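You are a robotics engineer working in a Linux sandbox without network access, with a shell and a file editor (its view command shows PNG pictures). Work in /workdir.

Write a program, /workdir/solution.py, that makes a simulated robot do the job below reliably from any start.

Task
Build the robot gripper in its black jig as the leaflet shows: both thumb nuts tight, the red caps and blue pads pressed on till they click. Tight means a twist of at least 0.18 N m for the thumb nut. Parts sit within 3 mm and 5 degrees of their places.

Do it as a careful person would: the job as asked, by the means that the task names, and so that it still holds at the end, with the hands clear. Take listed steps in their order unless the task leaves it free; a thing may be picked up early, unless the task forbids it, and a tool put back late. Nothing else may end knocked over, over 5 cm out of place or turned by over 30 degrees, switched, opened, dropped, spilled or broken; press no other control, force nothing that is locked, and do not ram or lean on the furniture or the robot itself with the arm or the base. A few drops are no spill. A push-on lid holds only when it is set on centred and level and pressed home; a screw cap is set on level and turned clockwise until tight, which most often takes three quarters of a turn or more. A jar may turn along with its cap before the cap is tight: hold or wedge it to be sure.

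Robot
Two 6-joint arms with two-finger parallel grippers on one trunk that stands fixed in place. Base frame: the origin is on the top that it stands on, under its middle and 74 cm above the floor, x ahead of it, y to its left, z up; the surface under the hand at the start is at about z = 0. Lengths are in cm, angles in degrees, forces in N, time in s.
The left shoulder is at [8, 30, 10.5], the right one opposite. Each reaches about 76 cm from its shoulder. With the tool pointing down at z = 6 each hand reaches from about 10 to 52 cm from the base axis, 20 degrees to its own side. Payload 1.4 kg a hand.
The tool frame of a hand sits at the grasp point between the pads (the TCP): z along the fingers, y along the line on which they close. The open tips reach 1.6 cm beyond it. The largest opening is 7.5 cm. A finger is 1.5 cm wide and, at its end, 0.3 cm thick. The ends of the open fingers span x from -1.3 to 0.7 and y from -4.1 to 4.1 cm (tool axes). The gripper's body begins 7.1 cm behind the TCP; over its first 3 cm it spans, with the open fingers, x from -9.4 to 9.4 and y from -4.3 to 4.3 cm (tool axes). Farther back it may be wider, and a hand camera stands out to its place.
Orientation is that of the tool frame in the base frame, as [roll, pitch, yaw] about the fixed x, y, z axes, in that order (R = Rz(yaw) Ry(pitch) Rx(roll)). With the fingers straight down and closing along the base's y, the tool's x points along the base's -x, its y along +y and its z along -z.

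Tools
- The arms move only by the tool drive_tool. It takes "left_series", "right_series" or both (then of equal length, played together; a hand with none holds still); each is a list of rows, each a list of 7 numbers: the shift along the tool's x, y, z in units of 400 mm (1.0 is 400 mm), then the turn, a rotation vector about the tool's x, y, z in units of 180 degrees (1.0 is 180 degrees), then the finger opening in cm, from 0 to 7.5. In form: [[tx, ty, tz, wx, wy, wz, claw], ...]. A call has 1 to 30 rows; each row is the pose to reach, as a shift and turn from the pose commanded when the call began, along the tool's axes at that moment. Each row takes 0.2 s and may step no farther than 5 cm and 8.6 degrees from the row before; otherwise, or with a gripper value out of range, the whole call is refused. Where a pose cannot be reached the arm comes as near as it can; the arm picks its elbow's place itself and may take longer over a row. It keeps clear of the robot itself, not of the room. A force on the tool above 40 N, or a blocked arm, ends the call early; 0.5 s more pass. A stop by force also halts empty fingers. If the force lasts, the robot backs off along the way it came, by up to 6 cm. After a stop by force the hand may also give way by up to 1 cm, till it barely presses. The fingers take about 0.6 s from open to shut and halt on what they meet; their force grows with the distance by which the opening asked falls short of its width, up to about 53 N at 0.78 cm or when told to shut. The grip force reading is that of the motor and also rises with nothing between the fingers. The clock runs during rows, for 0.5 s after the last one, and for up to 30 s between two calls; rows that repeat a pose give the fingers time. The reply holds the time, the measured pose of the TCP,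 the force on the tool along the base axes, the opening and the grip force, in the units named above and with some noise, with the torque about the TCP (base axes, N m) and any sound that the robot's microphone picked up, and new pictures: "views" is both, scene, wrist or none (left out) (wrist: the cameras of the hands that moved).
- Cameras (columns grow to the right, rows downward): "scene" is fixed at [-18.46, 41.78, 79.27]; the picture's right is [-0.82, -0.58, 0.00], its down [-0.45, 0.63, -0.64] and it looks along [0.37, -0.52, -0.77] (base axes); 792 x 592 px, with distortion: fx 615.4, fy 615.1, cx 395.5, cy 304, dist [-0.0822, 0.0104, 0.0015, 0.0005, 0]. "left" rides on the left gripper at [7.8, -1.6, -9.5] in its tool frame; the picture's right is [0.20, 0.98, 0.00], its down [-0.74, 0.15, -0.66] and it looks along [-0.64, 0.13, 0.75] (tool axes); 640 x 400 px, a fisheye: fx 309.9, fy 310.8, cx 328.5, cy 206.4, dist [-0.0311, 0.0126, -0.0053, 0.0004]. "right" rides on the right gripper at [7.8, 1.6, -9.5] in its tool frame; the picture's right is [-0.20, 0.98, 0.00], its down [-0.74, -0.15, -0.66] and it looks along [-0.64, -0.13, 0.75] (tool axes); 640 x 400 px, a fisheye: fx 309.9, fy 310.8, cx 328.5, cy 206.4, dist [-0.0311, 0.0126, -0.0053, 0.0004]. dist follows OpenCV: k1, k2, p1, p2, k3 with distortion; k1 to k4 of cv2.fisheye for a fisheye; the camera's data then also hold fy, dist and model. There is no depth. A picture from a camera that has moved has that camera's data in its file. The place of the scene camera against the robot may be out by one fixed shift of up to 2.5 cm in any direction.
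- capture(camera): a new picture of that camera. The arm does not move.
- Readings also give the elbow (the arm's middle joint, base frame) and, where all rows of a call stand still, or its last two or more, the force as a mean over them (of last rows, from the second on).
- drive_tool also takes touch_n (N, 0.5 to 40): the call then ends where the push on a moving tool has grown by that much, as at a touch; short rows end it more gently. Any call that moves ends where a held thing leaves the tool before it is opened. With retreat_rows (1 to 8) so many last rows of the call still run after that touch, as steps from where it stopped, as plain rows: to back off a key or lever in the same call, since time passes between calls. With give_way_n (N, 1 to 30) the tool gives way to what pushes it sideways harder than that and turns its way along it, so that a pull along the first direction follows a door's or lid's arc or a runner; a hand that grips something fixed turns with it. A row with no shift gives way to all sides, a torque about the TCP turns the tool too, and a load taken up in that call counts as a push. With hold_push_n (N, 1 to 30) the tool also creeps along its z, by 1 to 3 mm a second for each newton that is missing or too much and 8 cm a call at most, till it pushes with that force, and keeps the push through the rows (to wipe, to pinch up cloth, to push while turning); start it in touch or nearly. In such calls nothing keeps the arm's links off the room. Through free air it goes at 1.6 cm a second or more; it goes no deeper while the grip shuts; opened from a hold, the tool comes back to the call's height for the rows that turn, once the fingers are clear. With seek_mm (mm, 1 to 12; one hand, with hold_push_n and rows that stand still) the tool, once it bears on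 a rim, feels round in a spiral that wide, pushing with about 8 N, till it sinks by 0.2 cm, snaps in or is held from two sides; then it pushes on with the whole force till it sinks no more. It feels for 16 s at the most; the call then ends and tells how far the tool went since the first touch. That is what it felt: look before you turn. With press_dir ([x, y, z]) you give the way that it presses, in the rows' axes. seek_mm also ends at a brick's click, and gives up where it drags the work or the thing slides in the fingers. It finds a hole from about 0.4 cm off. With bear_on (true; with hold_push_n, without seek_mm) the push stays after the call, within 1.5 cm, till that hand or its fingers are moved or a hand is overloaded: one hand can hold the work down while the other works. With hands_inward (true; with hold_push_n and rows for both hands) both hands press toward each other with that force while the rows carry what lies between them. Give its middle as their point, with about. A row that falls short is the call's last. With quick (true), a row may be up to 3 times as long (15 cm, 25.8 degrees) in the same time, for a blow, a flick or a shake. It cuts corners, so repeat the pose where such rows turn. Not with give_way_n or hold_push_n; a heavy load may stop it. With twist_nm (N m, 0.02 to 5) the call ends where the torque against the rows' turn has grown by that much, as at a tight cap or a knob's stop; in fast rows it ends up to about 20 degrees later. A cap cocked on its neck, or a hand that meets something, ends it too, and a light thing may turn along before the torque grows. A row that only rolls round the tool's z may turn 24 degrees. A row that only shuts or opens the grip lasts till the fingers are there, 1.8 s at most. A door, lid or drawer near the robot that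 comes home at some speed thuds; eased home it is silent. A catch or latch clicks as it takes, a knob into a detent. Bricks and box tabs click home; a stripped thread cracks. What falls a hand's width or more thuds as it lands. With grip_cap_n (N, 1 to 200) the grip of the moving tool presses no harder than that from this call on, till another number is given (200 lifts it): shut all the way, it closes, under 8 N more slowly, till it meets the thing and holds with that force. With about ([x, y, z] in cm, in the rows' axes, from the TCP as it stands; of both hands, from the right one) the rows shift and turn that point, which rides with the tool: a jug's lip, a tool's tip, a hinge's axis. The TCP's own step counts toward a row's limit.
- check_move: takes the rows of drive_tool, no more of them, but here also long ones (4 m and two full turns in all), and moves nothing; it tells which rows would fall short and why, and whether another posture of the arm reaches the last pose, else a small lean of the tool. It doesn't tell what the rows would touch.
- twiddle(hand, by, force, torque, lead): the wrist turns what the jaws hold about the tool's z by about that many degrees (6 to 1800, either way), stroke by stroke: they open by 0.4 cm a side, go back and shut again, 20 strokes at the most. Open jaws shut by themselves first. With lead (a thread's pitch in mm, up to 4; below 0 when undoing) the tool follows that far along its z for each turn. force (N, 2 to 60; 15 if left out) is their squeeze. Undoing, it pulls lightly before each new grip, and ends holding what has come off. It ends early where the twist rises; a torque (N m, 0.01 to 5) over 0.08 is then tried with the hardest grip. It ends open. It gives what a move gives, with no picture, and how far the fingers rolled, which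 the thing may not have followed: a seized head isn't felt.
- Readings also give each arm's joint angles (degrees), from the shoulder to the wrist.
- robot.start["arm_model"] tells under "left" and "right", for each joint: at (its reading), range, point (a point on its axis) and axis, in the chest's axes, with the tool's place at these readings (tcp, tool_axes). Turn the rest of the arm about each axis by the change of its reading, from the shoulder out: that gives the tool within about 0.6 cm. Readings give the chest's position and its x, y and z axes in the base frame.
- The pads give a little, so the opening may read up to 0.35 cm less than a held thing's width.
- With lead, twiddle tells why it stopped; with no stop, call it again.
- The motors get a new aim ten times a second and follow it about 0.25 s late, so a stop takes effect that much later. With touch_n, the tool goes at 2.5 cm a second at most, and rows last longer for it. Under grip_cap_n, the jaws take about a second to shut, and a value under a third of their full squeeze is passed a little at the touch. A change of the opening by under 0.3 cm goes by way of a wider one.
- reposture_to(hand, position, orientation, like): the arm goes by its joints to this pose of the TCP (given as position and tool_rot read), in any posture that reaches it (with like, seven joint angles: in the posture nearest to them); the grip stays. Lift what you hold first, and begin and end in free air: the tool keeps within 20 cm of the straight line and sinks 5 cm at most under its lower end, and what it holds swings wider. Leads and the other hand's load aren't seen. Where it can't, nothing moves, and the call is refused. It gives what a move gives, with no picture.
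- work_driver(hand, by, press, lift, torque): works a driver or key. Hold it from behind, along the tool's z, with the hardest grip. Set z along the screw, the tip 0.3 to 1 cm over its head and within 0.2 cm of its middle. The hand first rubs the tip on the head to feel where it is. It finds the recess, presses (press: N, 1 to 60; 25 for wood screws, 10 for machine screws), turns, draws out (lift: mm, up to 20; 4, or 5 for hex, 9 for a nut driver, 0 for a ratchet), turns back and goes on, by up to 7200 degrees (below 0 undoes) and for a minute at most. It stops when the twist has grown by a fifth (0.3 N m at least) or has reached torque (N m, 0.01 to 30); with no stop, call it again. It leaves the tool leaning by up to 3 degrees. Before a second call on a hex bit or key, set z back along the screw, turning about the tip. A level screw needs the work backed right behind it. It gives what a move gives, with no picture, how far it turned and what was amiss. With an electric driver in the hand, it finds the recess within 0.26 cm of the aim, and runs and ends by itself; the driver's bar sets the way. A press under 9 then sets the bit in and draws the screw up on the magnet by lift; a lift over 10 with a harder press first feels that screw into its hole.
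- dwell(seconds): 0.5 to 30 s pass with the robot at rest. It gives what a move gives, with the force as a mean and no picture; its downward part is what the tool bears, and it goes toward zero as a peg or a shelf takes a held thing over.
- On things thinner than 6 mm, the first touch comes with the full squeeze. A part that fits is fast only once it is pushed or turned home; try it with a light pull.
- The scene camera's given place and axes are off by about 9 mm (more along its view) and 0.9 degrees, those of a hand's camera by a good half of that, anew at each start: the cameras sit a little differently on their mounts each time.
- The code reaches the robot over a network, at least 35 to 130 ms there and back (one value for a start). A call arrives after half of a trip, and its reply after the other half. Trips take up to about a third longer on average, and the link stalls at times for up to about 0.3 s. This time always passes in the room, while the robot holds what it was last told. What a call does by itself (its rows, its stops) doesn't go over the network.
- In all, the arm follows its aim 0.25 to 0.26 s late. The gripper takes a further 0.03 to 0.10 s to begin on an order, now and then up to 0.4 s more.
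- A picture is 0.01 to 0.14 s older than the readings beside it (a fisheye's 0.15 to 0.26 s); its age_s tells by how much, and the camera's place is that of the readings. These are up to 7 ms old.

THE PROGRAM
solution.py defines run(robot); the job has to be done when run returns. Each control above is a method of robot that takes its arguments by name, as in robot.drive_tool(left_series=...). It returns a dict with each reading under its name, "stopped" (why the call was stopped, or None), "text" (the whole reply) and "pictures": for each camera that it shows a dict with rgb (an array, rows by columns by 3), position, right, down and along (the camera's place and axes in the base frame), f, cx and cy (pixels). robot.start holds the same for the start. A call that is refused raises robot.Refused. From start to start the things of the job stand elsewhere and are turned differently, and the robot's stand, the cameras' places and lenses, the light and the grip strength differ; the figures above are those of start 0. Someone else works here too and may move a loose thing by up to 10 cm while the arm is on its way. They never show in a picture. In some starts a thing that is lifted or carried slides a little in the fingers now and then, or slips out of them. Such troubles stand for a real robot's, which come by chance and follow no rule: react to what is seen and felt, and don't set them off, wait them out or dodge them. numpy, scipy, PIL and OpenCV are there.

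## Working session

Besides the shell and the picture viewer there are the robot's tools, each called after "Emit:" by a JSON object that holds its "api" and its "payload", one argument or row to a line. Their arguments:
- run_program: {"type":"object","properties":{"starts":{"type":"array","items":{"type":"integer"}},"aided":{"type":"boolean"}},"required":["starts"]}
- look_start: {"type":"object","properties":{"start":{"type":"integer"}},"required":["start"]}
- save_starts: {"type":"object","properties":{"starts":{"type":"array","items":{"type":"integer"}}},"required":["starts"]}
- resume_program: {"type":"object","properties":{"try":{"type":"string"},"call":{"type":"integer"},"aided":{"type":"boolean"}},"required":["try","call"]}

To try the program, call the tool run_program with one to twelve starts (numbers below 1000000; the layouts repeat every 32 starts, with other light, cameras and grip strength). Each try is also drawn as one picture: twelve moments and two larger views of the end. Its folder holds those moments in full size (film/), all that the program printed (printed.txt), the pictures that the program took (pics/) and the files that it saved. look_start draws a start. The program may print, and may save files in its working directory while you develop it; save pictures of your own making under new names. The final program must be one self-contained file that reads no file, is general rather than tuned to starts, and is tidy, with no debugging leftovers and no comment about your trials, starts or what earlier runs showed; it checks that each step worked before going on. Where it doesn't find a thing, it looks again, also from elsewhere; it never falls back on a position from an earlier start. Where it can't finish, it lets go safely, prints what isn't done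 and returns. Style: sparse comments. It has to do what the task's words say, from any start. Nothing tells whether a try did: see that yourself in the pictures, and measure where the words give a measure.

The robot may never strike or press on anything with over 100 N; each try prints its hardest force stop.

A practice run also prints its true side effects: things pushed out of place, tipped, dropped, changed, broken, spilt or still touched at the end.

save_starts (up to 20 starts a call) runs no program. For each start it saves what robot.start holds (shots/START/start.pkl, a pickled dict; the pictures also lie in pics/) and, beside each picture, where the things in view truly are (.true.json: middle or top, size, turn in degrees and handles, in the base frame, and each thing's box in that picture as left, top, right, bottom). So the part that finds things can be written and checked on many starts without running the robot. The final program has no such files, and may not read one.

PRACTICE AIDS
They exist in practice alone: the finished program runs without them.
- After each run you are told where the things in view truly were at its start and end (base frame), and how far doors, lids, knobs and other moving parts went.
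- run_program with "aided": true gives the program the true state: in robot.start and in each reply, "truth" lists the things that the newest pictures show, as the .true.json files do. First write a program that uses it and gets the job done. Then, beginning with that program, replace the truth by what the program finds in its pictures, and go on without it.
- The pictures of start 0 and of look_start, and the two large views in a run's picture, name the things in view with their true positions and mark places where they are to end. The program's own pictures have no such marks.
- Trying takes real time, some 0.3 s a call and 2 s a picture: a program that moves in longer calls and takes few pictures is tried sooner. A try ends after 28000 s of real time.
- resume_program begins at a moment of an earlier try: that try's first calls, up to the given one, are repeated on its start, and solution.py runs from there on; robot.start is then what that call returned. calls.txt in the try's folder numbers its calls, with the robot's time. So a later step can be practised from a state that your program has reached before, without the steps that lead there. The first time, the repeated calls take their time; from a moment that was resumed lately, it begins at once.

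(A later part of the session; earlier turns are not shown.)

```bash
cd /workdir && cat src/g_find.py src/h_scout.py
```

```text
# ---------------------------------------------------------------- looking

def lock_on(picture, shape, poses, reach, blockers=(), every=2):
    """The best of these poses once each has been slid over the picture, and its score."""
    best = 0.0, poses[0]
    for pose in poses:
        trace = Trace(picture, shape, pose, blockers, every)
        if len(trace.p) > 4:
            step, score = trace.slide(reach)
            if score > best[0]:
                best = score, panned(picture, pose, trace.uv.mean(0), step)
    return best


def spot_jig(picture, slop):
    """The jig's pose in the robot's base frame, from a camera whose axes are off by up to `slop` degrees."""
    cell, shape = 0.6, SHAPES["jig"]
    xy = np.stack(np.meshgrid(np.arange(-35, 85, cell), np.arange(-70, 70, cell)), -1)
    points = apply(inv(picture.given), np.dstack([xy, np.full(xy.shape[:2], JIG[2, 3])]))
    uv = picture.lens.project(points)
    shown = picture.lens.shows(uv) & (points[..., 2] > 1)
    light = sample(cv2.GaussianBlur(picture.colour[..., 0], (0, 0), 1), uv)
    dark = (np.clip((0.5 - light / np.percentile(light[shown], 70)) / 0.15, -1, 1) * shown).astype(np.float32)
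    patch, scores = np.stack(np.meshgrid(*[np.arange(-28, 29) * cell] * 2), -1), []
    for yaw in range(0, 180, 6):
        outside = (abs(patch @ turn(2, yaw)[:2, :2]) - (9.5, 10.7)).max(-1)
        plate, ring = outside < 0, (outside > 0.3) & (outside < 2.5)
        scores.append(cv2.filter2D(dark, -1, plate / plate.sum() - ring / ring.sum(), borderType=cv2.BORDER_CONSTANT))
    scores = np.array(scores)
    peaks = np.argwhere((scores == ndimage.maximum_filter(scores, (5, 9, 9), mode="wrap")) & (scores > 0.5))
    best = 0.0, None
    for k, row, column in sorted(peaks, key=lambda i: -scores[tuple(i)])[:6]:
        for flip in (0, 180):
            pose = inv(picture.given) @ flat(*xy[row, column], 6 * k + flip) @ JIG
            yaws, lifts = np.arange(-3 - slop, 4 + slop, 3), np.arange(-slop, slop + 1, 3) / 2
            tries = [pose @ flat(0, 0, a, z) for a, z in product(yaws, lifts)]
            pose = lock_on(picture, shape, tries, 12 + 4 * slop, every=3)[1]
            fit = Fit(picture, shape, pose, sure(2, 2, 1.5, 1 + slop, 1 + slop, 5), reaches=(5 + slop, 5, 3, 2))
            score = fit.support * fit.seen / fit.whole
            if score > best[0]:
                best = score, picture.given @ fit.pose
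    return best


# A part's colour against the table's, as log(red / green) and log(blue / green).
TINTS = {"table": (0, 0), "grey": (-0.04, 0.15), "cap": (1.0, -0.04), "link": (0.6, -0.9), "nut": (0.17, -0.65),
         "pad": (-0.95, 0.55), "cover": (-0.48, 0.53)}
# Each kind's tint, its area from above and the turn after which it looks the same.
LOOKS = {"palm": ("grey", 62, 360), "left finger": ("grey", 18, 360), "right finger": ("grey", 18, 360),
         "rack": ("grey", 52, 180), "cover": ("cover", 56, 360), "link": ("link", 11.5, 180),
         "pad": ("pad", 4.5, 180), "nut": ("nut", 5, 0), "cap": ("cap", 1.8, 0), "pin": ("grey", 1.8, 0),
         "lying pin": ("grey", 2.6, 180)}
LOOKS = {kind: (*LOOKS[PART[kind]][:2], LOOKS[PART[kind]][2] if "upturned" in kind else 360) for kind in TUMBLES} | LOOKS
CELL = 0.25


def on_table(pose):
    return flat(*pose[:2, 3], yaw_of(pose))


def all_yaws(kind):
    return np.arange(0, LOOKS[kind][2] or 1, 8.0 if SHAPES[kind].radius > 3 else 15.0)


def likeliest(things):
    return max(filter(None, things), key=lambda t: t.quality, default=None)


def clash(a, b):
    """Whether two sightings claim the same place; a large part may lie over a small one."""
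    apart, stacked = norm(a.centre - b.centre), (a.perched or b.perched) and a.shape.small != b.shape.small
    return apart < 1 or apart < 9 and not stacked and gap_to([a], b.shape, b.pose) < -0.2


def find_leaflet(picture, camera, blockers=()):
    """The leaflet's best-fitting place behind the jig."""
    shape, back, best = SHAPES["leaflet"], inv(camera), Thing("leaflet", np.eye(4))
    steps = np.stack(np.meshgrid(np.arange(-5, 5, 0.35), np.arange(-4, 4, 0.35), [0.0]), -1).reshape(-1, 1, 3)
    for x in (-6, 4):
        for yaw in np.arange(-6, 7, 1.5):
            pose = flat(x, 19, yaw)
            trace = Trace(picture, shape, back @ pose, blockers, 3)
            if trace.weight.sum() < 0.3 * trace.whole:
                break
            scores = trace.scores(picture.lens.project(apply(back, apply(pose, trace.p) + steps)))
            if scores.max() > best.quality:
                best = Thing("leaflet", shift(*steps[scores.argmax(), 0]) @ pose, scores.max())
    return best


class View:
    """A hand camera's picture, with the arm's state when it was taken."""

    def __init__(self, arm):
        self.arm, self.cal, self.bench = arm, arm.cal, arm.bench
        pictures = arm.reply.get("pictures") or arm.robot.capture(camera=arm.name)["pictures"]
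        self.picture = Picture(pictures[arm.name])
        self.state, self.jaws = (arm.index, arm.q, arm.lash), jaw_shape(round(arm.width, 1))

    @property
    def camera(self):
        return self.cal.tool(*self.state) @ self.arm.mount

    def blockers(self, things=(), margin=0.12):
        back, held = inv(self.camera), self.arm.held
        found = [(self.jaws, inv(self.arm.mount), 0.15)] + [(t.shape, back @ t.pose, margin) for t in things]
        return found + ([(held.shape, inv(self.arm.mount) @ held.pose, 0.2)] if held else [])

    def prior(self, seen, *sigmas):
        return np.linalg.inv(self.cal.doubt(*self.state, seen) + np.diag(np.square(sigmas)))

    def learn_jaws(self):
        pose = inv(self.arm.mount)
        tries = [pose @ flat(0, 0, a) @ shift(-0.64 * d, 0, 0.75 * d) for a in (-2, 0, 2) for d in (-1, -0.5, 0, 0.5, 1)]
        start = lock_on(self.picture, self.jaws, tries, 45)[1]
        fit = Fit(self.picture, self.jaws, start, sure(0.6, 0.6, 0.6, 2, 2, 2), reaches=(12, 6, 3, 2), mean=pose)
        if fit.support > 0.6:
            self.cal.learn("jaws", *self.state, fit)
        return fit.support > 0.6

    def learn_jig(self, on_it=()):
        shape, pose = SHAPES["jig"], inv(self.camera) @ JIG
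        blockers, start = self.blockers([*self.bench.built, *on_it], 0.3), pose
        spread = np.sqrt(np.diag(self.cal.doubt(*self.state, pose)))
        if spread[:2].max() > 0.2:
            yaws, lifts = (np.arange(-int(n), int(n) + 1) for n in (spread[5], 2 * spread[2]))
            tries = [pose @ flat(0, 0, 2.5 * a, z) for a, z in product(yaws, lifts)]
            start = lock_on(self.picture, shape, tries, 60, blockers, 3)[1]
        reaches = (12, 8, 5, 3) if spread[:2].max() > 0.2 else (6, 3)
        fit = Fit(self.picture, shape, start, self.prior(pose, *[0.1] * 6) / 4, blockers, reaches, pose)
        if fit.support < 0.68 or fit.seen < 90:
            return None
        self.cal.learn("jig", *self.state, fit)
        return fit

    def chroma(self, points):
        pixels = self.picture.lens.project(apply(inv(self.camera), points))
        logs = np.log(sample(cv2.GaussianBlur(self.picture.rgb, (0, 0), 1.0), pixels) + np.float32(8))
        return logs[:, ::2] - logs[:, 1:2], logs[:, 1]

    def tints(self, chroma):
        return cdist((chroma - self.arm.bare) * (1, 0.7), np.array(list(TINTS.values())) * (1, 0.7)).argmin(1)

    def table_map(self):
        """The table from above: each cell's place, and its tint's number or -1 where it is not seen."""
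        (x0, y0), (x1, y1) = self.bench.FREE
        cells = np.stack(np.meshgrid(np.arange(x0, x1, CELL), np.arange(y0, y1, CELL), [0.7]), -1)[:, :, 0]
        coarse = cells[2::4, 2::4]
        shown = self.arm.sees(self.state[1], coarse.reshape(-1, 3)).reshape(coarse.shape[:2])
        shown = np.kron(shown, np.ones((4, 4))) > 0
        tints = np.full(shown.shape, -1)
        if shown.sum() > 1000:
            chroma, light = self.chroma(cells[shown])
            bare = (light > np.percentile(light, 80) - 0.7) & (chroma[:, 1] < np.percentile(chroma[:, 1], 70))
            self.arm.bare = np.median(chroma[bare], 0)
            tints[shown] = self.tints(chroma)
        return cells, tints

    def fit_loose(self, kind, pose, perched=False):
        """A part refined from about this pose, flat on the table or perched on other things; or None."""
        shape, seen, spin = SHAPES[kind], inv(self.camera) @ pose, 12 if LOOKS[kind][2] else 0.1
        lean, free = 1.5 if shape.small else 10, perched and PART[kind] != "pin"
        prior = self.prior(seen, 1, 1, *((0.8, lean, lean) if free else (0.03, 0.2, 0.2)), spin)
        blockers = self.blockers(self.bench.screens(pose[:3, 3]), -0.3 if free else 0.12)
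        fit = Fit(self.picture, shape, seen, prior, blockers, (8, 5, 3, 2)[not free:])
        if fit.support < (0.45 if PART[kind] == "pin" else 0.55) or fit.seen < 0.35 * fit.whole:
            return None
        outline = Trace(self.picture, shape, fit.pose)
        share = min(1.0, fit.seen / outline.weight.sum(), 1.6 * fit.seen / fit.whole)
        pose, quality = self.camera @ fit.pose, fit.support * share ** 0.5 - norm(fit.pose[:3, 3]) / 200
        if shape.small and PART[kind] in self.bench.upset:    # its holes tell which way up it lies
            holes = np.average(shape.crease[outline.index] == 2, weights=outline.weight)
            quality += (0.4 * holes - 0.03 * ("lying" in kind)) * (PART[kind] != "pin")
        pose = self.rested(shape, pose) if free else pose
        raised = apply(pose, shape.centre)[2] > shape.centre[2] + 0.35 or tilt_of(pose) > 2.5
        thing = Thing(kind, pose if perched and raised else on_table(pose), quality)
        thing.fit, thing.raised, thing.perched = fit, raised, perched and raised
        return thing

    def refit(self, thing):
        return self.fit_loose(thing.kind, thing.pose, thing.perched)

    def rested(self, shape, pose):
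        """The pose, moved along the line of sight to where the part bears on something without sinking in."""
        centre, under = apply(pose, shape.centre), [self.bench.jig]
        sight = (self.camera[:3, 3] - centre) / (self.camera[2, 3] - centre[2])
        if shape.small:
            under += [t for t in self.bench.near(centre, 2) if not t.shape.small]
        for lift in np.arange(-0.8, 0.85, 0.1) if shape.small else np.arange(0, 0.35, 0.1):
            moved = shift(*sight * lift) @ pose
            if min(apply(moved, shape.points)[:, 2].min(), gap_to(under, shape, moved)) > -0.03:
                break
        return moved

    def matches(self, kind, spot, yaws, reach):
        """Level poses within reach of a spot at which a part's outline lies on edges, each after its score."""
        shape, back, found = SHAPES[kind], inv(self.camera), []
        reach = int(np.clip(reach * self.picture.lens.f[0] / norm(apply(back, spot)), 5, 55))
        blockers = self.blockers(self.bench.screens(spot))
        for yaw in yaws:
            pose = flat(*spot[:2], yaw, spot[2]) @ shift(*-shape.points[:, :2].mean(0))
            trace = Trace(self.picture, shape, back @ pose, blockers, 2 if shape.radius > 3 else 1)
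            if trace.weight.sum() > 0.25 * trace.whole:
                step, score = trace.slide(reach)
                centre = apply(pose, shape.centre)
                ray = self.camera[:3, :3] @ self.picture.lens.rays(self.picture.lens.project(apply(back, centre)) + step)
                moved = self.camera[:3, 3] + ray * (centre[2] - self.camera[2, 3]) / ray[2]
                found.append((score, shift(*moved - centre) @ pose))
        return found

    def search(self, kind, spot, axis=None):
        """The best fit of this kind of part near a spot on the table, at any turn or along an axis."""
        yaws = all_yaws(kind)
        if axis is not None:
            yaws = [axis + a + b for a in range(0, LOOKS[kind][2], 180) for b in range(-16, 17, 4)]
        tries = self.matches(kind, np.r_[spot[:2], 0], yaws, 0.5 + SHAPES[kind].radius / 3)
        return self.best_of(kind, tries, False)

    def best_of(self, kind, matches, perched):
        poses = [pose for _, pose in sorted(matches, key=lambda match: -match[0])[:4]]
        if SHAPES[kind].small and LOOKS[kind][2] == 360:
            poses += [pose @ turn(2, 180) for pose in poses]
        fits = [self.fit_loose(kind, pose, perched) for pose in poses]
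        return likeliest(t for t in fits if t and (not perched or self.may_lie(t)))

    def comb(self, kind, xy, reach):
        """The best fit of a kind near a place, at whatever height the things there may hold it."""
        things = [self.bench.jig, *self.bench.built, *self.bench.loose]
        top = max((t.points[:, 2].max() for t in things if t.distance([(*xy, 1)])[0] < 1.2 * reach), default=0)
        heights = (0, JIG[2, 3])[:1 + (top > 0)] if PART[kind] == "pin" else np.arange(0.4, top, 0.8)
        return self.best_of(kind, [m for z in heights for m in self.matches(kind, np.r_[xy, z], all_yaws(kind), reach)], True)

    def find_fallen(self, part, cells):
        """Combs these cells for a part that lies on the jig or on other parts, or is too slim to show as a patch."""
        step = 3 if SHAPES[part].small else 6
        shown = np.maximum(*(self.arm.sees(self.state[1], c) for c in (cells, cells * (1, 1, 0) + (0, 0, 5.5))))
        places = np.unique(np.round(cells[shown > 0.5, :2] / step) * step, axis=0)
        fits = [self.comb(kind, xy, 0.55 * step) for xy in places for kind in self.bench.kinds_of(part)]
        self.all_fits = fits  #DBG
        best = likeliest(t for t in fits if t and (t.perched or part == "pin"))
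        if best and best.quality > 0.46:
            self.note(best)

    def identify(self, thing):
        """A part that may lie any way up, found anew; near ties go to what was believed."""
        spot, kinds = thing.centre, sorted({thing.kind, *self.bench.kinds_of(PART[thing.kind])})
        fits = [self.search(kind, spot + (*step, 0)) for kind in kinds for step in ((0, 0), *heading(np.r_[0:360:90]).T)]
        fits += [self.fit_loose(t.kind, t.pose @ turn(2, 180)) for t in fits if t and LOOKS[t.kind][2] == 360]
        fits += [t for t in (self.comb(kind, spot[:2], 2) for kind in kinds) if t and t.perched]

        def credit(t):
            turned = abs(wrap(yaw_of(t.pose) - yaw_of(thing.pose), LOOKS[t.kind][2] or 1))
            return t.quality + 0.08 * (t.kind == thing.kind and turned < 45) - 0.03 * t.perched

        return max((t for t in [*fits, self.refit(thing)] if t and self.may_lie(t)), key=credit, default=None)

    def may_lie(self, thing):
        """Whether a part could truly lie like this, rather than being a pattern of the jig or of other parts."""
        bench, part, light = self.bench, PART[thing.kind], self.picture.colour[..., 0]
        middles = apply(thing.pose, [corners.mean(0) for corners in thing.shape.corners])
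        inner = (thing.points + thing.centre) / 2 if thing.shape.small else middles
        pixels = self.picture.lens.project(apply(inv(self.camera), inner))
        tints = np.array(list(TINTS))[self.tints(self.chroma(inner)[0])]
        likely = np.median(sample(light, pixels)) > 0.3 * np.percentile(light, 70)
        if part == "pin":
            others = [t for t in bench.near(thing.centre, 2) if t.racked or PART[t.kind] != part or t in bench.built]
            apart = min(t.distance(thing.centre + [(0, 0, 0.4)])[0] for t in (bench.leaflet, *others))
            above, below = bench.jig.distance([(*thing.centre[:2], JIG[2, 3] + z) for z in (0.35, -0.4)])
            borne = below < 0 and above > 0.3 if thing.perched else below > 0.7
            likely = likely and apart > 0.7 and borne and np.isin(tints, ["grey", "table"]).mean() > 0.5
        elif thing.shape.small:
            likely = (tints == part).mean() > 0.5
        return (likely and thing.points[:, 2].min() > -0.2 and tilt_of(thing.pose) < 40
                and gap_to(bench.built, thing.shape, thing.pose) > -0.35
                and all(norm(t.centre - thing.centre) > 1.5 for t in bench.built if t.kind == part))

    def blobs(self, cells, tints):
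        """Patches that are not table: the kinds each may be, its middle, and its axis if it has one."""
        for number, tint in list(enumerate(TINTS))[1:]:
            mask = cv2.morphologyEx(np.uint8(tints == number), cv2.MORPH_CLOSE, np.ones((3, 3)))
            mask = cv2.morphologyEx(mask, cv2.MORPH_OPEN, np.ones((3, 3)))
            labels, count = ndimage.label(cv2.dilate(mask, np.ones((3, 3))))
            for label in range(1, count + 1):
                points = cells[(labels == label) & (mask > 0)]
                kinds = [kind for kind, (own, area, _) in LOOKS.items()
                         if own == tint and self.bench.expects(kind) and 0.35 < len(points) * CELL ** 2 / area < 2 + 3 / area ** 0.5]
                if kinds:
                    sizes, axes = np.linalg.eigh(np.cov(points[:, :2].T))
                    axis = deg(np.arctan2(axes[1, 1], axes[0, 1])) if sizes[1] > 3.5 * sizes[0] else None
                    yield kinds, points.mean(0), axis

    def find_parts(self):
        """Brings the list of loose parts up to date with this picture."""
        cells, tints = self.table_map()
        loose = self.bench.loose
        for thing in list(loose):
            under = tints[norm(cells[..., :2] - thing.points.mean(0)[:2], axis=-1) < 1.6]
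            if PART[thing.kind] != "pin" and (under == 0).all():    # pins mirror the table
                loose.remove(thing)
        for kinds, spot, axis in self.blobs(cells, tints):
            best = likeliest(t for t in loose if t.kind in kinds and norm(t.centre - spot) < 1 + t.shape.radius / 3)
            known = best and best.quality > 0.75 - norm(spot - self.camera[:3, 3]) / 200
            yaws = {"link": axis and axis + 90, "rack": axis, "cover": axis}
            best = known and self.refit(best) or likeliest(self.search(kind, spot, yaws.get(kind)) for kind in kinds)
            if best and best.quality > 0.4:
                self.note(best)

    def note(self, thing, surely=False):
        """Enters a part in the list, unless a better sighting claims its place and is not belied here."""
        rivals = [t for t in self.bench.loose if not t.racked and clash(t, thing)]
        if thing.fit.support > 0.7 and thing.fit.seen > 80 and thing.quality > 0.55 and not thing.raised:
            self.cal.learn(thing.kind, *self.state, thing.fit)
        for rival in () if surely else rivals:
            if rival.quality > thing.quality and (thing.quality < 0.55 or self.refit(rival)):
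                return
        self.bench.loose[:] = [t for t in self.bench.loose if t not in rivals] + [thing]
        if thing.kind == "rack" and (surely or thing.quality > 0.5):
            self.bench.fill_rack(thing)


# ---------------------------------------------------------------- getting to know the bench

FOLDED, UPRIGHT = (-20, 100, 80), (4, 82, 80)


class Scout:
    """Finds the jig, calibrates the arms on it and keeps track of the loose parts."""

    def __init__(self, robot):
        self.robot, self.cal, self.bench = robot, Calibration(), Bench()
        self.arms = [Arm(robot, i, self.cal, self.bench) for i in (0, 1)]
        self.arms[0].other, self.arms[1].other = self.arms[::-1]
        self.rng = np.random.default_rng(1)

    def find_jig(self):
        """Looks with the scene camera, then with the hands drawn in, sweeping them round."""
        pictures = [Picture(self.robot.start["pictures"]["scene"])]
        for swing in (0, 25, 50, -25, None):
            for picture in pictures:
                score, pose = spot_jig(picture, 6 * picture.lens.fisheye)
                if score > 0.42:
                    self.cal.expect_jig(pose)
                    return self.note_leaflet(find_leaflet(picture, JIG @ inv(pose) @ picture.given))
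            if swing is None:
                raise Trouble("the jig is nowhere to be seen")
            pictures = []
            for arm in self.arms:
                side = np.sign(arm.chain.base[1])
                arm.play([np.array([arm.rest[0] - side * swing, *FOLDED, 0, -40 * side])], look=True)
                pictures.append(View(arm).picture)
            pictures.insert(0, Picture(self.robot.capture(camera="scene")["pictures"]["scene"]))

    def viewpoints(self, arm, targets, distances, count, floor=ALOFT, pitches=(-35, 25)):
        """Clear tool poses whose camera looks at one of the targets."""
        found, around = [], arm.surroundings()
        sight = arm.mount[:3, :3] @ (0, -0.24, 0.97)
        for _ in range(40 * count):
            tool = tool_pose((0, 0, 0), self.rng.uniform(-180, 180), self.rng.uniform(*pitches), self.rng.uniform(-14, 14))
            target = targets[self.rng.integers(len(targets))]
            tool[:3, 3] = target - tool[:3, :3] @ (arm.mount[:3, 3] + sight * self.rng.uniform(*distances))
            q = arm.solve(tool, 6) if tool[2, 3] > floor else None
            if q is not None and (arm.room(q, OPEN, None, around) >= np.array([4, floor])).all():
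                found.append((tool, q))
                if len(found) == count:
                    break
        return found

    def choose_rest(self, arm):
        """A folded posture, as far from the parts and the other arm as the room allows."""
        around, best = arm.surroundings(), -np.inf
        for azimuth, fold in product(np.arange(arm.chain.low[0] + 8, arm.chain.high[0] - 7, 12), (FOLDED, UPRIGHT)):
            q = np.array([azimuth, *fold, 0, 0]) - self.cal.own(arm.index)[:6]
            hand, elbow = self.cal.tool(arm.index, q, 0 * q)[:2, 3], arm.balls(q, OPEN)[6, :2]
            away = min(norm(hand - arm.other.foot[:2]), 65) + min(norm(elbow - arm.other.foot[:2]), 63)
            score = min(norm(hand), 45) + away - 0.08 * abs(azimuth)
            if arm.room(q, OPEN, None, around)[0] > 4 and score > best:
                best, arm.rest = score, q

    def park(self, arm):
        if not arm.resting:
            arm.travel(self.cal.tool(arm.index, arm.rest, arm.lash))

    def calibrate(self, arm):
        """Looks at the jig from varied postures; returns those in which it looked for parts too."""
        arm.drive([arm.reading] * 2, OPEN, look=True)
        knows_jaws, learnt, visited, searched = View(arm).learn_jaws(), 0, [arm.q], []
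        targets = np.c_[self.rng.uniform(-4, 4, (30, 2)), np.zeros(30)]
        for _ in range(14):
            floor = (10.5, 9, 8, ALOFT + 0.5)[min(learnt, 3)]
            options = (self.viewpoints(arm, targets, (19, 32), 16, floor)
                       or self.viewpoints(arm, targets, (25, 48), 16, floor, (-10, 40)))
            if not options or learnt == 9:
                break
            novelty = [norm((np.array(visited) - q) * (1, 1, 1, 1, 2, 0.5), axis=1).min() - 0.1 * abs(q - arm.q).max()
                       for _, q in options]
            view = self.look(arm, options[int(np.argmax(novelty))][0])
            if view:
                visited.append(arm.q)
                knows_jaws = view.learn_jaws() if not knows_jaws or learnt in (2, 6) else True
                learnt += view.learn_jig() is not None
                if learnt > 2:
                    self.take_in(view)
                    searched.append(arm.q)
        return searched

    def look(self, arm, tool):
        try:
            arm.travel(tool, OPEN, look=True)
        except Trouble:
            return None
        return View(arm)

    def take_in(self, view):
        if self.bench.leaflet.quality < 0.5:
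            self.note_leaflet(find_leaflet(view.picture, view.camera, view.blockers()))
        view.find_parts()

    def note_leaflet(self, leaflet):
        if leaflet.quality > max(0.38, self.bench.leaflet.quality):
            self.bench.leaflet = leaflet

    def table_cells(self):
        (x0, y0), (x1, y1) = self.bench.FREE
        cells = np.stack(np.meshgrid(np.arange(x0 + 2, x1, 3), np.arange(y0 + 2, y1, 3), [0.7]), -1).reshape(-1, 3)
        robot = np.array([self.cal.stand[:3, 3], *(arm.foot for arm in self.arms)])
        return cells[(self.bench.distance(cells) > 0.8) & (cdist(cells[:, :2], robot[:, :2]).min(1) > 6)
                     & (self.bench.jig.shape.distance(cells - (0, 0, 1)) > 0.5)]

    def survey(self, arm, cells, weights, wanted):
        """Looks at cells, the weightiest first, until the wanted parts are known; yields each view."""
        for _ in range(9):
            urge = weights.copy()
            for thing in self.bench.loose:
                urge[norm((cells - thing.centre)[:, :2], axis=1) < 3] *= 1 + 30 * (thing.quality <= 0.52)
            within = urge * (norm(cells - arm.foot, axis=1) < 78)
            if not self.missing(wanted) or within.sum() < 0.1:
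                return
            targets = cells[self.rng.choice(len(cells), 40, p=within / within.sum())]
            options = self.viewpoints(arm, targets, (20, 38), 30, ALOFT + 1.5 * bool(self.bench.built), (-35, 35))
            sights = [arm.sees(q, cells) for _, q in options]
            gains = [urge @ s / (1 + abs(q - arm.q).max() / 400) for s, (_, q) in zip(sights, options)]
            if not options or max(gains) < 0.04 * urge.sum():
                return
            k = int(np.argmax(gains))
            view = self.look(arm, options[k][0])
            weights *= 1 - sights[k] * (1 if view else 0.5)
            if view:
                self.take_in(view)
                yield view

    def missing(self, wanted):
        known = [PART[t.kind] for t in self.bench.loose if t.quality > 0.52]
        return any(wanted.count(kind) > known.count(kind) for kind in wanted)

    def get_ready(self, wanted):
        """Finds the jig, calibrates both arms and maps the wanted parts."""
        self.find_jig()
        far, near = sorted(self.arms, key=lambda arm: -norm(arm.foot[:2]))
        self.choose_rest(far)
        self.choose_rest(near)
        cells = self.table_cells()
        weights = np.ones(len(cells))
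        for arm in (far, near):
            self.park(arm.other)
            for q in self.calibrate(arm):
                weights *= 1 - 0.8 * arm.sees(q, cells)
            list(self.survey(arm, cells, weights, wanted))
```

```bash
cd /workdir && cat src/f_arms.py src/i_grasp.py
```

```text
# ---------------------------------------------------------------- the bench and the arms

TIP = 1.45     # how far the fingertips reach beyond the TCP
ALOFT = 6.6    # whatever travels stays this high over the table
OPEN = 7.5
SHORT = "out of reach"    # how a reply tells of a row that fell short

# Balls round the arm: link, centre and radius. The first seven lie next to its foot.
LINK_BALLS = np.array([
    (0, 0, 0, -6, 4.2), (0, 1.5, 0, 0, 4.8), *((1, 0, 0, z, 3.8) for z in (6, 11, 16)), (1, 0, 0, 21, 4.8),
    (1, 0, 0, 26.4, 5.3), (2, 4, 0, 5, 5), *((2, x, 0, 6, 3.5) for x in (10, 15, 20)), (2, 24.5, 0, 6, 4.3),
    (3, 4, 0, -6, 4), (4, 0, 0, 0, 4), (6, -4.4, 0, -12, 3.8), (6, 8.5, -1.6, -10.3, 2.3), (6, 3, 0, -12.5, 2.5),
    *((6, x, y, -7.6, 2.2) for x in (-9, -6, -3, -0.8) for y in (-2.4, 2.4))])
JAW_BALLS = np.array([*((x, 1.3, -5.8, 1.5) for x in (-9.3, -6.5, -3.5, -0.6)), (-4.3, 0.8, -4, 1.1),
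                      (-2.2, 0.5, -2.2, 1.0), (-0.4, 0.7, -3, 1.2), (-0.4, 0.2, -0.6, 0.9), (0, 0.1, 0.8, 0.65)])
POLE_BALLS = np.array([(0, 0, 2, 5.3), (0, 0, 7, 4.3), *((-z / 3, 0, 7 + z, 3) for z in range(4, 60, 4))])
FEET = Shape(0.6).prism(rounded(2.4, 9.6, 20, 40, 0), -9, 0.6).prism(rounded(2.4, 9.6, -40, -20, 0), -9, 0.6).done()


class Trouble(Exception):
    """A step did not work out; it may be tried again."""


class Lost(Trouble):
    """A part was looked for everywhere, in vain."""


class Thing:
    perched = False     # whether it lies on other things rather than flat on the table
    racked = False      # whether it is a pin in the rack

    def __init__(self, kind, pose, quality=0.0, shape=None):
        self.kind, self.shape, self.pose, self.quality = kind, shape or SHAPES[kind], pose, quality

    @property
    def centre(self):
        return apply(self.pose, self.shape.centre)

    @property
    def points(self):
        return apply(self.pose, self.shape.points)

    def distance(self, points):
        return self.shape.distance(apply(inv(self.pose), points))


class Bench:
    """What stands where, in the jig's frame with z = 0 on the table."""

    FREE = np.array([(-52, -32), (52, 37)])     # where parts are looked for
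    BOUNDS = (Shape().prism(rounded(55, 99, -99, 99, 0), -9, 99, drawn=False)
              .prism(rounded(-199, 99, 39, 99, 0), -9, 99, drawn=False)
              .prism(rounded(-199, -50.3, 13.7, 99, 0), -9, 8.2, drawn=False)
              .prism(rounded(-199, -51.3, 16.5, 99, 0), -9, 12, drawn=False).done())

    def __init__(self):
        self.loose, self.built, self.last_seen = [], [], np.zeros(3)
        self.emptied, self.failed = [], []      # slots of the rack; poses of the hand that came to nothing
        self.dropped, self.upset = False, set()     # whether a part has just fallen; parts that may lie any way up
        self.jig = Thing("jig", JIG)
        self.leaflet = Thing("leaflet", flat(-1, 17.5), shape=leaflet_shape(29.0))    # kept wide until it has been seen

    def fill_rack(self, rack):
        """Takes a pin to stand in each slot that is not known to be empty."""
        slots = [rack.pose @ shift((k - 1.5) * PITCH, 0, 0.4) for k in range(4)]
        pins = [Thing("pin", s, 1.0) for s in slots if all(norm(s[:3, 3] - e) > 0.8 for e in self.emptied)]
        for pin in pins:
            pin.racked = True
        self.loose[:] = [t for t in self.loose if not t.racked] + pins

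    def expects(self, kind):
        return PART[kind] in self.upset or kind not in TUMBLES and kind != "pin"

    def kinds_of(self, part):
        return [kind for kind in PART if PART[kind] == part and self.expects(kind)]

    def distance(self, points):
        return np.minimum(self.BOUNDS.distance(points), self.leaflet.distance(points))

    def screens(self, point):
        """What may hide a part that lies by the jig."""
        return [t for t in (self.jig, *self.built) if t.distance([point])[0] < 4]

    def near(self, point, reach, but=()):
        return [t for t in self.loose + self.built if t not in but and norm(t.centre - point) < reach + t.shape.radius]


def gap_to(others, shape, pose):
    """How far a shape at this pose stays from the other things."""
    gaps = [9.0]
    for thing in others:
        between = inv(thing.pose) @ pose
        gaps += [thing.shape.distance(apply(between, shape.p)).min(),
                 shape.distance(apply(inv(between), thing.shape.p)).min()]
    return min(gaps)


class Arm:
    """Moves one arm by true poses in the jig's frame."""

    def __init__(self, robot, index, cal, bench):
        self.robot, self.index, self.cal, self.bench = robot, index, cal, bench
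        self.name, self.chain = ("left", "right")[index], cal.chains[index]
        self.lens = Lens(robot.start["pictures"][self.name])
        self.other = self.held = None   # `held` is a Thing posed in the tool's frame
        self.opening, self.trim, self.lash, self.heard = OPEN, np.eye(4), np.zeros(6), ""
        self.bare = np.zeros(2)         # the table's colour in this hand's camera
        self.q = self.rest = self.chain.ik(read_pose(robot.start, self.name))
        self.note(robot.start)

    def note(self, reply):
        self.reply, self.reading = reply, read_pose(reply, self.name)
        self.width = reply[self.name + "_grip_width"]
        q = self.chain.ik(self.reading)
        self.lash, self.q = np.clip(self.lash + (q - self.q) / 0.15, -1, 1), q

    @property
    def tool(self):
        return self.trim @ self.cal.tool(self.index, self.q, self.lash)

    @property
    def mount(self):
        return self.cal.mounts[self.index]

    @property
    def foot(self):
        return apply(self.cal.feet[self.index], self.chain.base)

    @property
    def resting(self):
        return abs(self.q - self.rest).max() < 8

    def solve(self, tool, slack=2.5):
        q = self.cal.joints_for(self.index, inv(self.trim) @ tool, self.lash)
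        return q if self.chain.slack(q) >= slack else None

    # -- keeping clear

    def balls(self, q, opening, held=None):
        frames = self.cal.feet[self.index] @ self.chain.frames(q + self.cal.own(self.index)[:6])
        f = frames[LINK_BALLS[:, 0].astype(int)]
        centres = LINK_BALLS[:, 1:4] * (1, 1 - 2 * self.index, 1)
        links = np.c_[np.einsum("nij,nj->ni", f[:, :3, :3], centres) + f[:, :3, 3], LINK_BALLS[:, 4]]
        jaw = JAW_BALLS + (0, opening / 2, 0, 0)
        hand = [jaw, jaw * (1, -1, 1, 1)]
        if held:
            points = apply(held.pose, held.shape.points[::max(1, len(held.shape.points) // 24)])
            points[:, 2] += 0.25 * abs(points[:, 0])    # it may swing in the jaws
            hand.append(np.c_[points, np.full(len(points), 0.1)])
        hand = np.vstack(hand)
        return np.vstack([links, np.c_[apply(frames[-1], hand[:, :3]), hand[:, 3]]])

    def surroundings(self, other_q=None):
        pole = np.c_[apply(self.cal.stand, POLE_BALLS[:, :3]), POLE_BALLS[:, 3]]
        other = self.other.balls(self.other.q if other_q is None else other_q, self.other.width)
        other[4:7, 3] += 1, 2.5, 3    # the controller gives the elbow a wide berth
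        return np.vstack([pole, other])

    def room(self, q, opening, held, around):
        """The arm's least distance from the room and the robot, and the height of its hand."""
        balls = self.balls(q, opening, held)
        own, hand, moving = balls[:7], balls[13:], balls[2:]
        gaps = [(self.bench.distance(moving[:, :3]) - moving[:, 3]).min(),
                (FEET.distance(apply(inv(self.cal.stand), hand[:, :3]) - (0, 0, 4.2)) - hand[:, 3]).min()]
        gaps += [(cdist(a[:, :3], b[:, :3]) - a[:, 3:] - b[:, 3]).min() for a, b in ((moving, around), (hand, own))]
        gaps.append((hand[0, :2] - own[0, :2]) @ (own[1, :2] - own[0, :2]) / 1.5 - 4)    # the wrist stays ahead of the foot
        return min(gaps), (hand[:, 2] - hand[:, 3]).min()

    def sees(self, q, points):
        """How clearly, from 0 to 1, the hand's camera would show points of the table from these joints."""
        tool = self.cal.tool(self.index, q, self.lash)
        camera = tool @ self.mount
        eye, seen = camera[:3, 3], apply(inv(camera), points)
        ranges = norm(seen, axis=1)
        i = np.flatnonzero(self.lens.shows(self.lens.project(seen), 8) & (ranges < 44) & (eye[2] > 0.4 * ranges))
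        blockers = [(jaw_shape(round(self.width, 1)), tool, 0.3), (FEET, self.cal.stand, 0.3)]
        blockers += [(t.shape, t.pose, 0.5) for t in (self.bench.leaflet, self.bench.jig, *self.bench.built)]
        blockers += [(self.held.shape, tool @ self.held.pose, 0.3)] if self.held else []
        for shape, pose, margin in blockers:
            i = i[~shape.hides(apply(inv(pose), eye), apply(inv(pose), points[i]), margin)]
        balls = np.vstack([self.surroundings(), self.balls(q, OPEN)[:7]])
        rays, centres = (points[i] - eye) / ranges[i, None], balls[:, :3] - eye
        ahead = rays @ centres.T
        along = np.clip(ahead, 0, ranges[i, None])
        i = i[((centres ** 2).sum(1) - 2 * along * ahead + along ** 2 > balls[:, 3] ** 2).all(1)]
        return np.isin(np.arange(len(points)), i) * np.clip(45 * eye[2] / ranges ** 2 - 0.2, 0.1, 0.93)

    def aloft(self, tool, opening, held, around, margin=0.8):
        """Joints that put the hand at travelling height over this pose, leaning it if need be."""
        out = tool[:3, 3] - self.foot
        across = np.array([out[1], -out[0], 0]) / np.hypot(*out[:2])
        for lean in (0, 6, 12, 18, 25, 33):
            T = shift(*tool[:3, 3]) @ from_vec(np.r_[0, 0, 0, lean * across]) @ shift(*-tool[:3, 3]) @ tool
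            q = self.solve(T)
            if q is not None:
                q = self.solve(shift(z=max(0, ALOFT + 0.6 - self.room(q, opening, held, around)[1])) @ T)
            if q is not None and self.room(q, opening, held, around)[0] >= margin:
                return q
        return None

    def ease(self, q, opening, around):
        """Small steps of the joints that take the arm away from whatever it is close to."""
        def comfort(q):
            room, height = self.room(q, opening, self.held, around)
            return min(room, 2.5) + min(height, ALOFT) - 9 * (self.chain.slack(q) < 2)
        way = [q]
        while len(way) < 9 and comfort(way[-1]) < 2.2 + ALOFT:
            q = max(way[-1] + 2.5 * np.vstack([np.eye(6), -np.eye(6)]), key=comfort)
            if comfort(q) < comfort(way[-1]) + 0.05:
                break
            way.append(q)
        return way

    def route(self, start, end, opening):
        """Joint waypoints from start to end that keep the arm clear and aloft."""
        around, rng = self.surroundings(), np.random.default_rng(0)
        (*leave, start), (*arrive, end) = (self.ease(q, opening, around) for q in (start, end))
        ends = np.array([self.room(q, opening, self.held, around) for q in (start, end)])
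        least = np.minimum(ends.min(0) - 0.2, (2.0, ALOFT))

        def clear(a, b):
            steps = rng.permutation(np.linspace(0, 1, int(abs(b - a) @ (1, 1, 1, 0.6, 0.5, 0.3) / 4) + 3)[1:])
            return all((self.room(a + t * (b - a), opening, self.held, around) >= least).all() for t in steps)

        if clear(start, end):
            return [*leave, start, end, *arrive[::-1]]
        trees = [[start]], [[end]]    # clear ways that lead out from either end
        for attempt in range(400):
            scatter = rng.normal(size=6) * (3, 6, 6, 6, 2, 4) * min(1 + attempt / 30, 5)
            scatter[1] -= min(4 + attempt / 3, 30)
            via = start + rng.uniform(0, 1, 6) * (end - start) + scatter
            via, reached = np.clip(via, self.chain.low + (3, 3, 30, 3, 3, 3), self.chain.high - 3), []
            for tree in trees if clear(via, via) else ():
                nearest = sorted(tree[1:], key=lambda way: norm(way[-1] - via) + 10 * len(way))[:2]
                reached.append(next((way + [via] for way in tree[:1] + nearest if clear(way[-1], via)), None))
                tree += filter(None, reached[-1:])
            if reached and all(reached):
                return [*leave, *reached[0], *reached[1][-2::-1], *arrive[::-1]]
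        raise Trouble("no clear way for the %s arm" % self.name)

    # -- moving

    def drive(self, poses, opening=None, look=False, **how):
        """Plays poses, given as the readings would have them; returns why it stopped early, if it did."""
        self.opening = self.opening if opening is None else float(np.clip(opening, 0, OPEN))
        poses, origin = list(poses) + [poses[-1]] * 2 * look, self.reading
        while poses:
            part, poses = poses[:30], poses[30:]
            rows = [[*map(float, to_vec(inv(origin) @ T) / (40, 40, 40, 180, 180, 180)), self.opening] for T in part]
            views = "wrist" if look and not poses else "none"
            try:
                reply = self.robot.drive_tool(**{self.name + "_series": rows}, views=views, **how)
            except self.robot.Refused as refusal:
                raise Trouble(str(refusal))
            self.note(reply)
            self.other.note(reply)
            self.heard += "".join(line for line in reply["text"].splitlines() if line.startswith("heard"))
            origin, stop = part[-1], reply["stopped"] or SHORT * (SHORT in reply["text"])
            if stop: print("\n   [stop %s]" % stop[:110], end="")  #DBG
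            if self.held and self.width < self.held.width - 0.45:
                row = np.argmin([norm(to_vec(inv(T) @ self.reading)) for T in part])
                earlier = self.cal.tool(self.index, self.chain.ik(part[max(row - 4, 0)]), self.lash)
                kind, self.held = PART[self.held.kind], None
                self.bench.last_seen, self.bench.dropped = earlier[:3, 3] * (1, 1, 0), True
                self.bench.upset.add(kind)
                print("\n   [LOST", self.bench.last_seen, self.tool[2, 3], self.width, self.heard, end="]")  #DBG
                raise Trouble("the %s slipped out of the hand" % kind)
            if stop:
                return stop
        return None

    def play(self, way, speed=4.0, **how):
        """Goes through joint waypoints at `speed` cm a row, easing in and out."""
        dense = [self.q]
        for q in way:
            dense += list(np.linspace(dense[-1], q, int(abs(q - dense[-1]).max() / 3) + 2)[1:])
        poses = [self.chain.fk(q) for q in dense]
        steps = np.array([to_vec(inv(a) @ b) for a, b in zip(poses, poses[1:])])
        clock = np.r_[0, np.cumsum(np.maximum(norm(steps[:, :3], axis=1) / speed, norm(steps[:, 3:], axis=1) / 7.2) + 1e-9)]
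        rows = int(np.ceil(clock[-1])) + (clock[-1] > 1.5)
        pace = np.ones(rows)
        pace[[0, -1]] = 0.5 if rows > 2 else 1
        ticks = np.cumsum(pace) / pace.sum() * clock[-1]
        path = np.array([np.interp(ticks, clock, column) for column in np.transpose(dense)]).T
        stop = self.drive([self.chain.fk(q) for q in path], **how)
        for q in [] if stop else dense:
            self.lash = np.where(abs(path[-1] - q) > 0.8, np.sign(path[-1] - q), self.lash)
        return stop

    def line(self, start, end):
        step = to_vec(inv(start) @ end)
        way = [self.solve(start @ from_vec(t * step), 0.5) for t in np.linspace(0, 1, int(norm(step[:3])) + 2)[1:]]
        if any(q is None for q in way):
            raise Trouble("out of the %s arm's reach" % self.name)
        return way

    def move(self, tool, speed=1.5, **how):
        return self.play(self.line(self.tool, tool), speed, **how)

    def settle(self, tool, within=0.05, tries=6):
        """Nudges the soft arm until it stands at this pose; height matters least."""
        for _ in range(tries):
            now = self.tool
            off, askew = now[:3, 3] - tool[:3, 3], norm(to_vec(inv(tool) @ now)[3:])
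            if norm(off[:2]) < within and abs(off[2]) < 0.15 and askew < 10 * within:
                return True
            self.move(tool)
        return False

    def creep(self, tool, heights=(1.0, 0.7, 0.45, 0.25, 0.1)):
        """Comes down to just over this pose in steps, so that the joints' friction keeps to one side."""
        for attempt in range(3):
            for height in heights:
                off = self.tool[:2, 3] - tool[:2, 3]
                self.move(shift(*off * (norm(off) < 0.04), height) @ tool)
            print(" creep", self.tool[:3, 3] - tool[:3, 3], end="")  #DBG
            if norm(self.tool[:2, 3] - tool[:2, 3]) < 0.07 + 0.02 * attempt:
                return

    def press(self, force, rows=5, wiggle=0.0, aside=(0, 0)):
        """Sinks straight down until it bears on something with this force, circling if asked to."""
        t = np.linspace(0, 1, rows)
        circling = wiggle * np.interp(t, (0, 0.1, 0.8, 0.95), (0, 0.6, 1, 0)) * heading(3 * 360 * t)
        return self.drive([shift(*xy + aside) @ self.reading for xy in circling.T], hold_push_n=force,
                          press_dir=[*map(float, -self.tool[2, :3])])

    def rise(self, height, **how):
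        return self.drive([shift(z=height * t) @ self.reading for t in np.linspace(0, 1, int(abs(height)) + 2)[1:]], **how)

    def grip(self, opening, **how):
        return self.drive([self.reading] * 2, opening, **how)

    def travel(self, tool, opening=None, look=False):
        """Rises, goes round whatever is in the way and comes down to this pose."""
        self.trim = np.eye(4)
        width = self.width if self.held or opening is None else max(self.width, opening)
        around, last = self.surroundings(), self.solve(tool, 0.5)
        margin = min(self.room(self.q, width, self.held, around)[0] - 0.5, 0)
        up, over = self.aloft(self.tool, width, self.held, around, margin), self.aloft(tool, width, self.held, around, 0)
        if last is None:
            raise Trouble("out of the %s arm's reach" % self.name)
        up, over = self.q if up is None else up, last if over is None else over
        stop = self.play([*self.route(up, over, width), last], opening=opening, look=look)
        if stop:
            raise Trouble(stop)


# ---------------------------------------------------------------- choosing grasps

def grips(xs, ys, yaw, width, tips):
    """Spots at which a part is held, the hand's yaw there (None for any), its width, the fingertips' height."""
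    return [((x, y), yaw, width, tips) for x in xs for y in ys]


GRIPS = {"palm": grips((2.3, -2.3, 3.1, -3.1), [0], 0, 4.97, 0.7),
         "left finger": grips([0], (2.5, 3.2), 90, 1.6, 0.3),
         "right finger": grips([0], (2.5, 3.2), 90, 1.6, 0.3),
         "pin": grips([0], [0], None, 0.8, 2.0),
         "link": grips([0], (0, 1.3, -1.3), 90, 1.56, 0.15),
         "cover": grips((0, 2.5, -2.5), [0], 0, 4.97, 0.15),
         "nut": grips([0], [0], None, 2.52, 0.7),
         "pad": grips([0], [0], 90, 1.5, 0.7),
         "cap": grips([0], [0], None, 1.47, 0.3),
         "upturned nut": grips([0], [0], None, 2.52, 0.1),
         "lying nut": grips([0.28], [0], 0, 2.52, 0.6),
         "leaning nut": grips([0.2], [0], 0, 2.52, 0.7),
         "upturned pad": grips([0], [0], 0, 3.0, 0.35),
         "lying pad": grips([0], [0], 0, 3.0, 0.15),
         "upturned cap": grips([0], [0], None, 1.47, 0.15),
         "lying cap": grips([0], [0], 0, 1.47, 0.1),
         "lying left finger": grips([0.9], [-1.2], 0, 0.8, 3.3),
         "lying right finger": grips([0.9], [1.2], 0, 0.8, 3.3),
         "lying palm": grips([1.3], (2.92, -2.92), 0, 0.6, 3.2),
         "lying pin": grips([1.0], [0], 0, 0.8, 0.05)}
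# Grips that are only good for getting a part out of a tight spot.
BY_POST, BY_BLADE = grips([0], [0], None, 0.8, 1.8), grips([0], [6], 90, 0.5, 0.8)
SPARE_GRIPS = {"palm": grips((4.4, -4.4), [0], 0, 4.97, 0.5),
               "left finger": BY_POST + grips([-3.105], [-1.2], None, 0.8, 1.8) + BY_BLADE,
               "right finger": BY_POST + grips([3.105], [-1.2], None, 0.8, 1.8) + BY_BLADE,
               "link": grips([0], (2.6, -2.6), 90, 1.56, 0.15),
               "cover": grips((4.4, -4.4), [0], 0, 4.97, 0.15),
               "nut": grips([0], [0], None, 2.52, 1.05),
               "pad": grips([0], [0], 0, 3.0, 0.7) + grips([0], (0, 0.9, -0.9), 90, 1.5, 1.1),
               "upturned pad": grips([0], [0], 90, 1.5, 0.7),
               "lying pad": grips([0], [0], 90, 1.8, 0.4),
               "lying cap": grips([0], [0], 90, 1.2, 0.3),
               "lying nut": grips([0], [0], 90, 1.48, 0.9),
               "lying pin": grips((0, -1.0), [0], 0, 0.8, 0.05)}
HOVER = 3.5


class Grasp:
    """The tool's pose in a part's frame as it takes the part, and once the shut jaws have squared the part up.

    The part is left as the kind `result`, with the pose `tilt` in that one's frame.
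    """

    def __init__(self, kind, spot, yaw, width, tips, pitch, roll=0, skew=0, play=1.3, tipping=False):
        tips = 0.1 if roll and tips < 1 else tips
        self.kind, self.width, self.tips, self.pitch, self.roll, self.skew = kind, width, tips, pitch, roll, skew
        self.wide = (width + play) / np.cos(rad(skew)) + 2 * abs(np.tan(rad(skew))) + abs(np.tan(rad(roll)))
        self.free, self.play = width + 0.9, play
        self.narrow = max(width + 0.4, (self.wide + width) / 2 - 0.3)    # a rolled hand dips as it narrows to this
        self.dip = shift(z=(self.narrow - self.wide) / 2 * abs(np.sin(rad(roll))))
        pinch = tips + 0.35 * np.cos(rad(pitch)) + 0.6 * abs(np.sin(rad(pitch)))
        self.square = tool_pose((*spot, pinch), yaw, pitch) @ shift(z=0.35 - TIP)
        pinch += self.wide / 2 * abs(np.sin(rad(roll)))
        self.tool = tool_pose((*spot, pinch), yaw + skew, pitch, roll) @ shift(z=0.35 - TIP)
        self.result, self.tilt = tipped(kind) if tipping else (kind, np.eye(4))
        self.leave = self.tilt @ self.square
        self.cost = (abs(pitch) / 10 + (abs(pitch) > 20) + abs(roll) / 5 + abs(skew) / 8 + (play < 1)
                     + 0.3 * abs(norm(spot) - norm(GRIPS[kind][0][0])))

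    @lru_cache(None)
    def fits(self):
        span = self.width / np.cos(rad(self.skew)) + 1.2 * abs(np.tan(rad(self.skew)))
        upper = self.tips + span * abs(np.sin(rad(self.roll)))
        if self.roll and upper > min(SHAPES[self.kind].points[:, 2].max() - 0.3, self.tips + 0.9):
            return False
        return self.wide <= OPEN and gap_to([Thing(self.kind, np.eye(4))], jaw_shape(round(self.wide, 1)), self.tool) > 0.1


@lru_cache(None)
def grasps(kind, rough=False):
    """Grasps that take a part on to its seat or nearer upright; the rough ones only move it over the table."""
    if kind in TUMBLES and not rough:
        leans = (0, 45 - TUMBLES[kind][3]), (0, 38 - TUMBLES[kind][3]), (180, 45)
        return [Grasp(kind, spot, yaw, width, tips, pitch, tipping=True)
                for yaw, pitch in leans for spot, _, width, tips in GRIPS[kind]]
    found = []
    for spot, yaw, width, tips in GRIPS[kind] + SPARE_GRIPS.get(kind, []) * rough:
        yaws = [yaw, yaw + 180] if yaw is not None else range(0, 360, 20) if "finger" in kind else [0]
        pitches = (0, -8, 8, -15, 15, 22, 30) + (-22, 37, 45, 52) * rough
        rolls = (0, -10, 10, -20, 20, -28, 28) if rough and width < 4 and kind != "pin" else [0]
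        skews = (0, -18, 18, -33, 33) if rough and yaw is not None else [0]
        found += [Grasp(kind, spot, a, width, tips, *lean) for a in yaws for lean in product(pitches, rolls, skews)]
        found += [Grasp(kind, spot, a, width, tips, pitch, play=0.6) for a in yaws for pitch in pitches if rough]
    return sorted(found, key=lambda g: g.cost)


def twins(kind, pose):
    """The poses in which a part looks the same as at this one."""
    step = 15 if GRIPS[kind][0][1] is None else LOOKS[kind][2]
    return [pose @ turn(2, a) for a in range(0, 360, step)]


def backed(tool, height, upright):
    """The tool raised by this height, straight up or back along its fingers."""
    return shift(z=height) @ tool if upright else tool @ shift(z=height / tool[2, 2])


def strain(arm, tool, opening, but=(), rise=HOVER, upright=True, least=1.2, leeway=0.08):
    """How awkward it is for the arm to come down to this pose; None if it cannot."""
    q = arm.solve(tool, 2.5)
    above = None if q is None else arm.solve(backed(tool, rise, upright), 2.5)
    if above is None:
        return None
    misses = np.array([norm(step[3:]) for T in arm.bench.failed if norm((step := to_vec(inv(T) @ tool))[:3]) < 2.5])
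    around, balls = arm.surroundings(arm.other.rest), arm.balls(q, opening)[12:25]
    room = min(arm.room(joints, opening, None, around)[0] for joints in (q, above))
    room = min(room, 0.8 + (balls[:, 2] - balls[:, 3]).min())
    others = arm.bench.near(tool[:3, 3], 14, but) + [arm.bench.jig]
    for thing in others if room >= least else ():
        room = min(room, 1 + (thing.distance(balls[:, :3]) - balls[:, 3]).min())
    gap = room >= least and gap_to(others, jaw_shape(round(opening, 1)), tool)
    if not gap >= leeway or (misses < 28).sum() > 1:
        return None
    return (8 / min(arm.chain.slack(q), arm.chain.slack(above)) + 3 / min(room, 4) + 0.2 / min(gap, 0.8)
            + abs(q[4]) / 30 + (1 + 3 * np.exp(-misses / 40)).sum())


def easiest(options):
    return min((o for o in options if o[0] is not None), key=lambda o: o[0], default=None)


def in_view(arm, tool, spot):
    """Whether the leaflet leaves the camera of the hovering hand a view of this spot."""
    leaflet = arm.bench.leaflet
    eye, spot = apply(inv(leaflet.pose), [(backed(tool, HOVER, False) @ arm.mount)[:3, 3], (*spot[:2], 1.5)])
    return not leaflet.shape.hides(eye, spot[None], 0.7)[0]


def to_take(arm, grasp, pose, but=(), least=1.2):
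    """The least strain with which this grasp takes the part at this pose, and the part's twin for it."""
    upright, leeway = grasp.kind == "pin", min(0.28, least / 3) * grasp.play / 1.3
    best = easiest((strain(arm, twin @ grasp.tool, grasp.wide, but, HOVER, upright, least, leeway), twin)
                   for twin in twins(grasp.kind, pose) if in_view(arm, twin @ grasp.tool, pose[:3, 3]))
    if best and grasp.roll:
        others = arm.bench.near(pose[:3, 3], 14, but) + [arm.bench.jig]
        if gap_to(others, jaw_shape(round(grasp.narrow, 1)), grasp.dip @ best[1] @ grasp.tool) < 0.02:
            return None
    return best if best and grasp.fits() else None


def to_leave(arm, grasp, pose, but=(), least=1.2):
    return easiest((strain(arm, twin @ grasp.leave, grasp.free, but, HOVER, True, least), twin)
                   for twin in twins(grasp.result, pose))


def twin_of(way):
    if way is None:
        raise Trouble("there is no room for the hand")
    return way[1]
```

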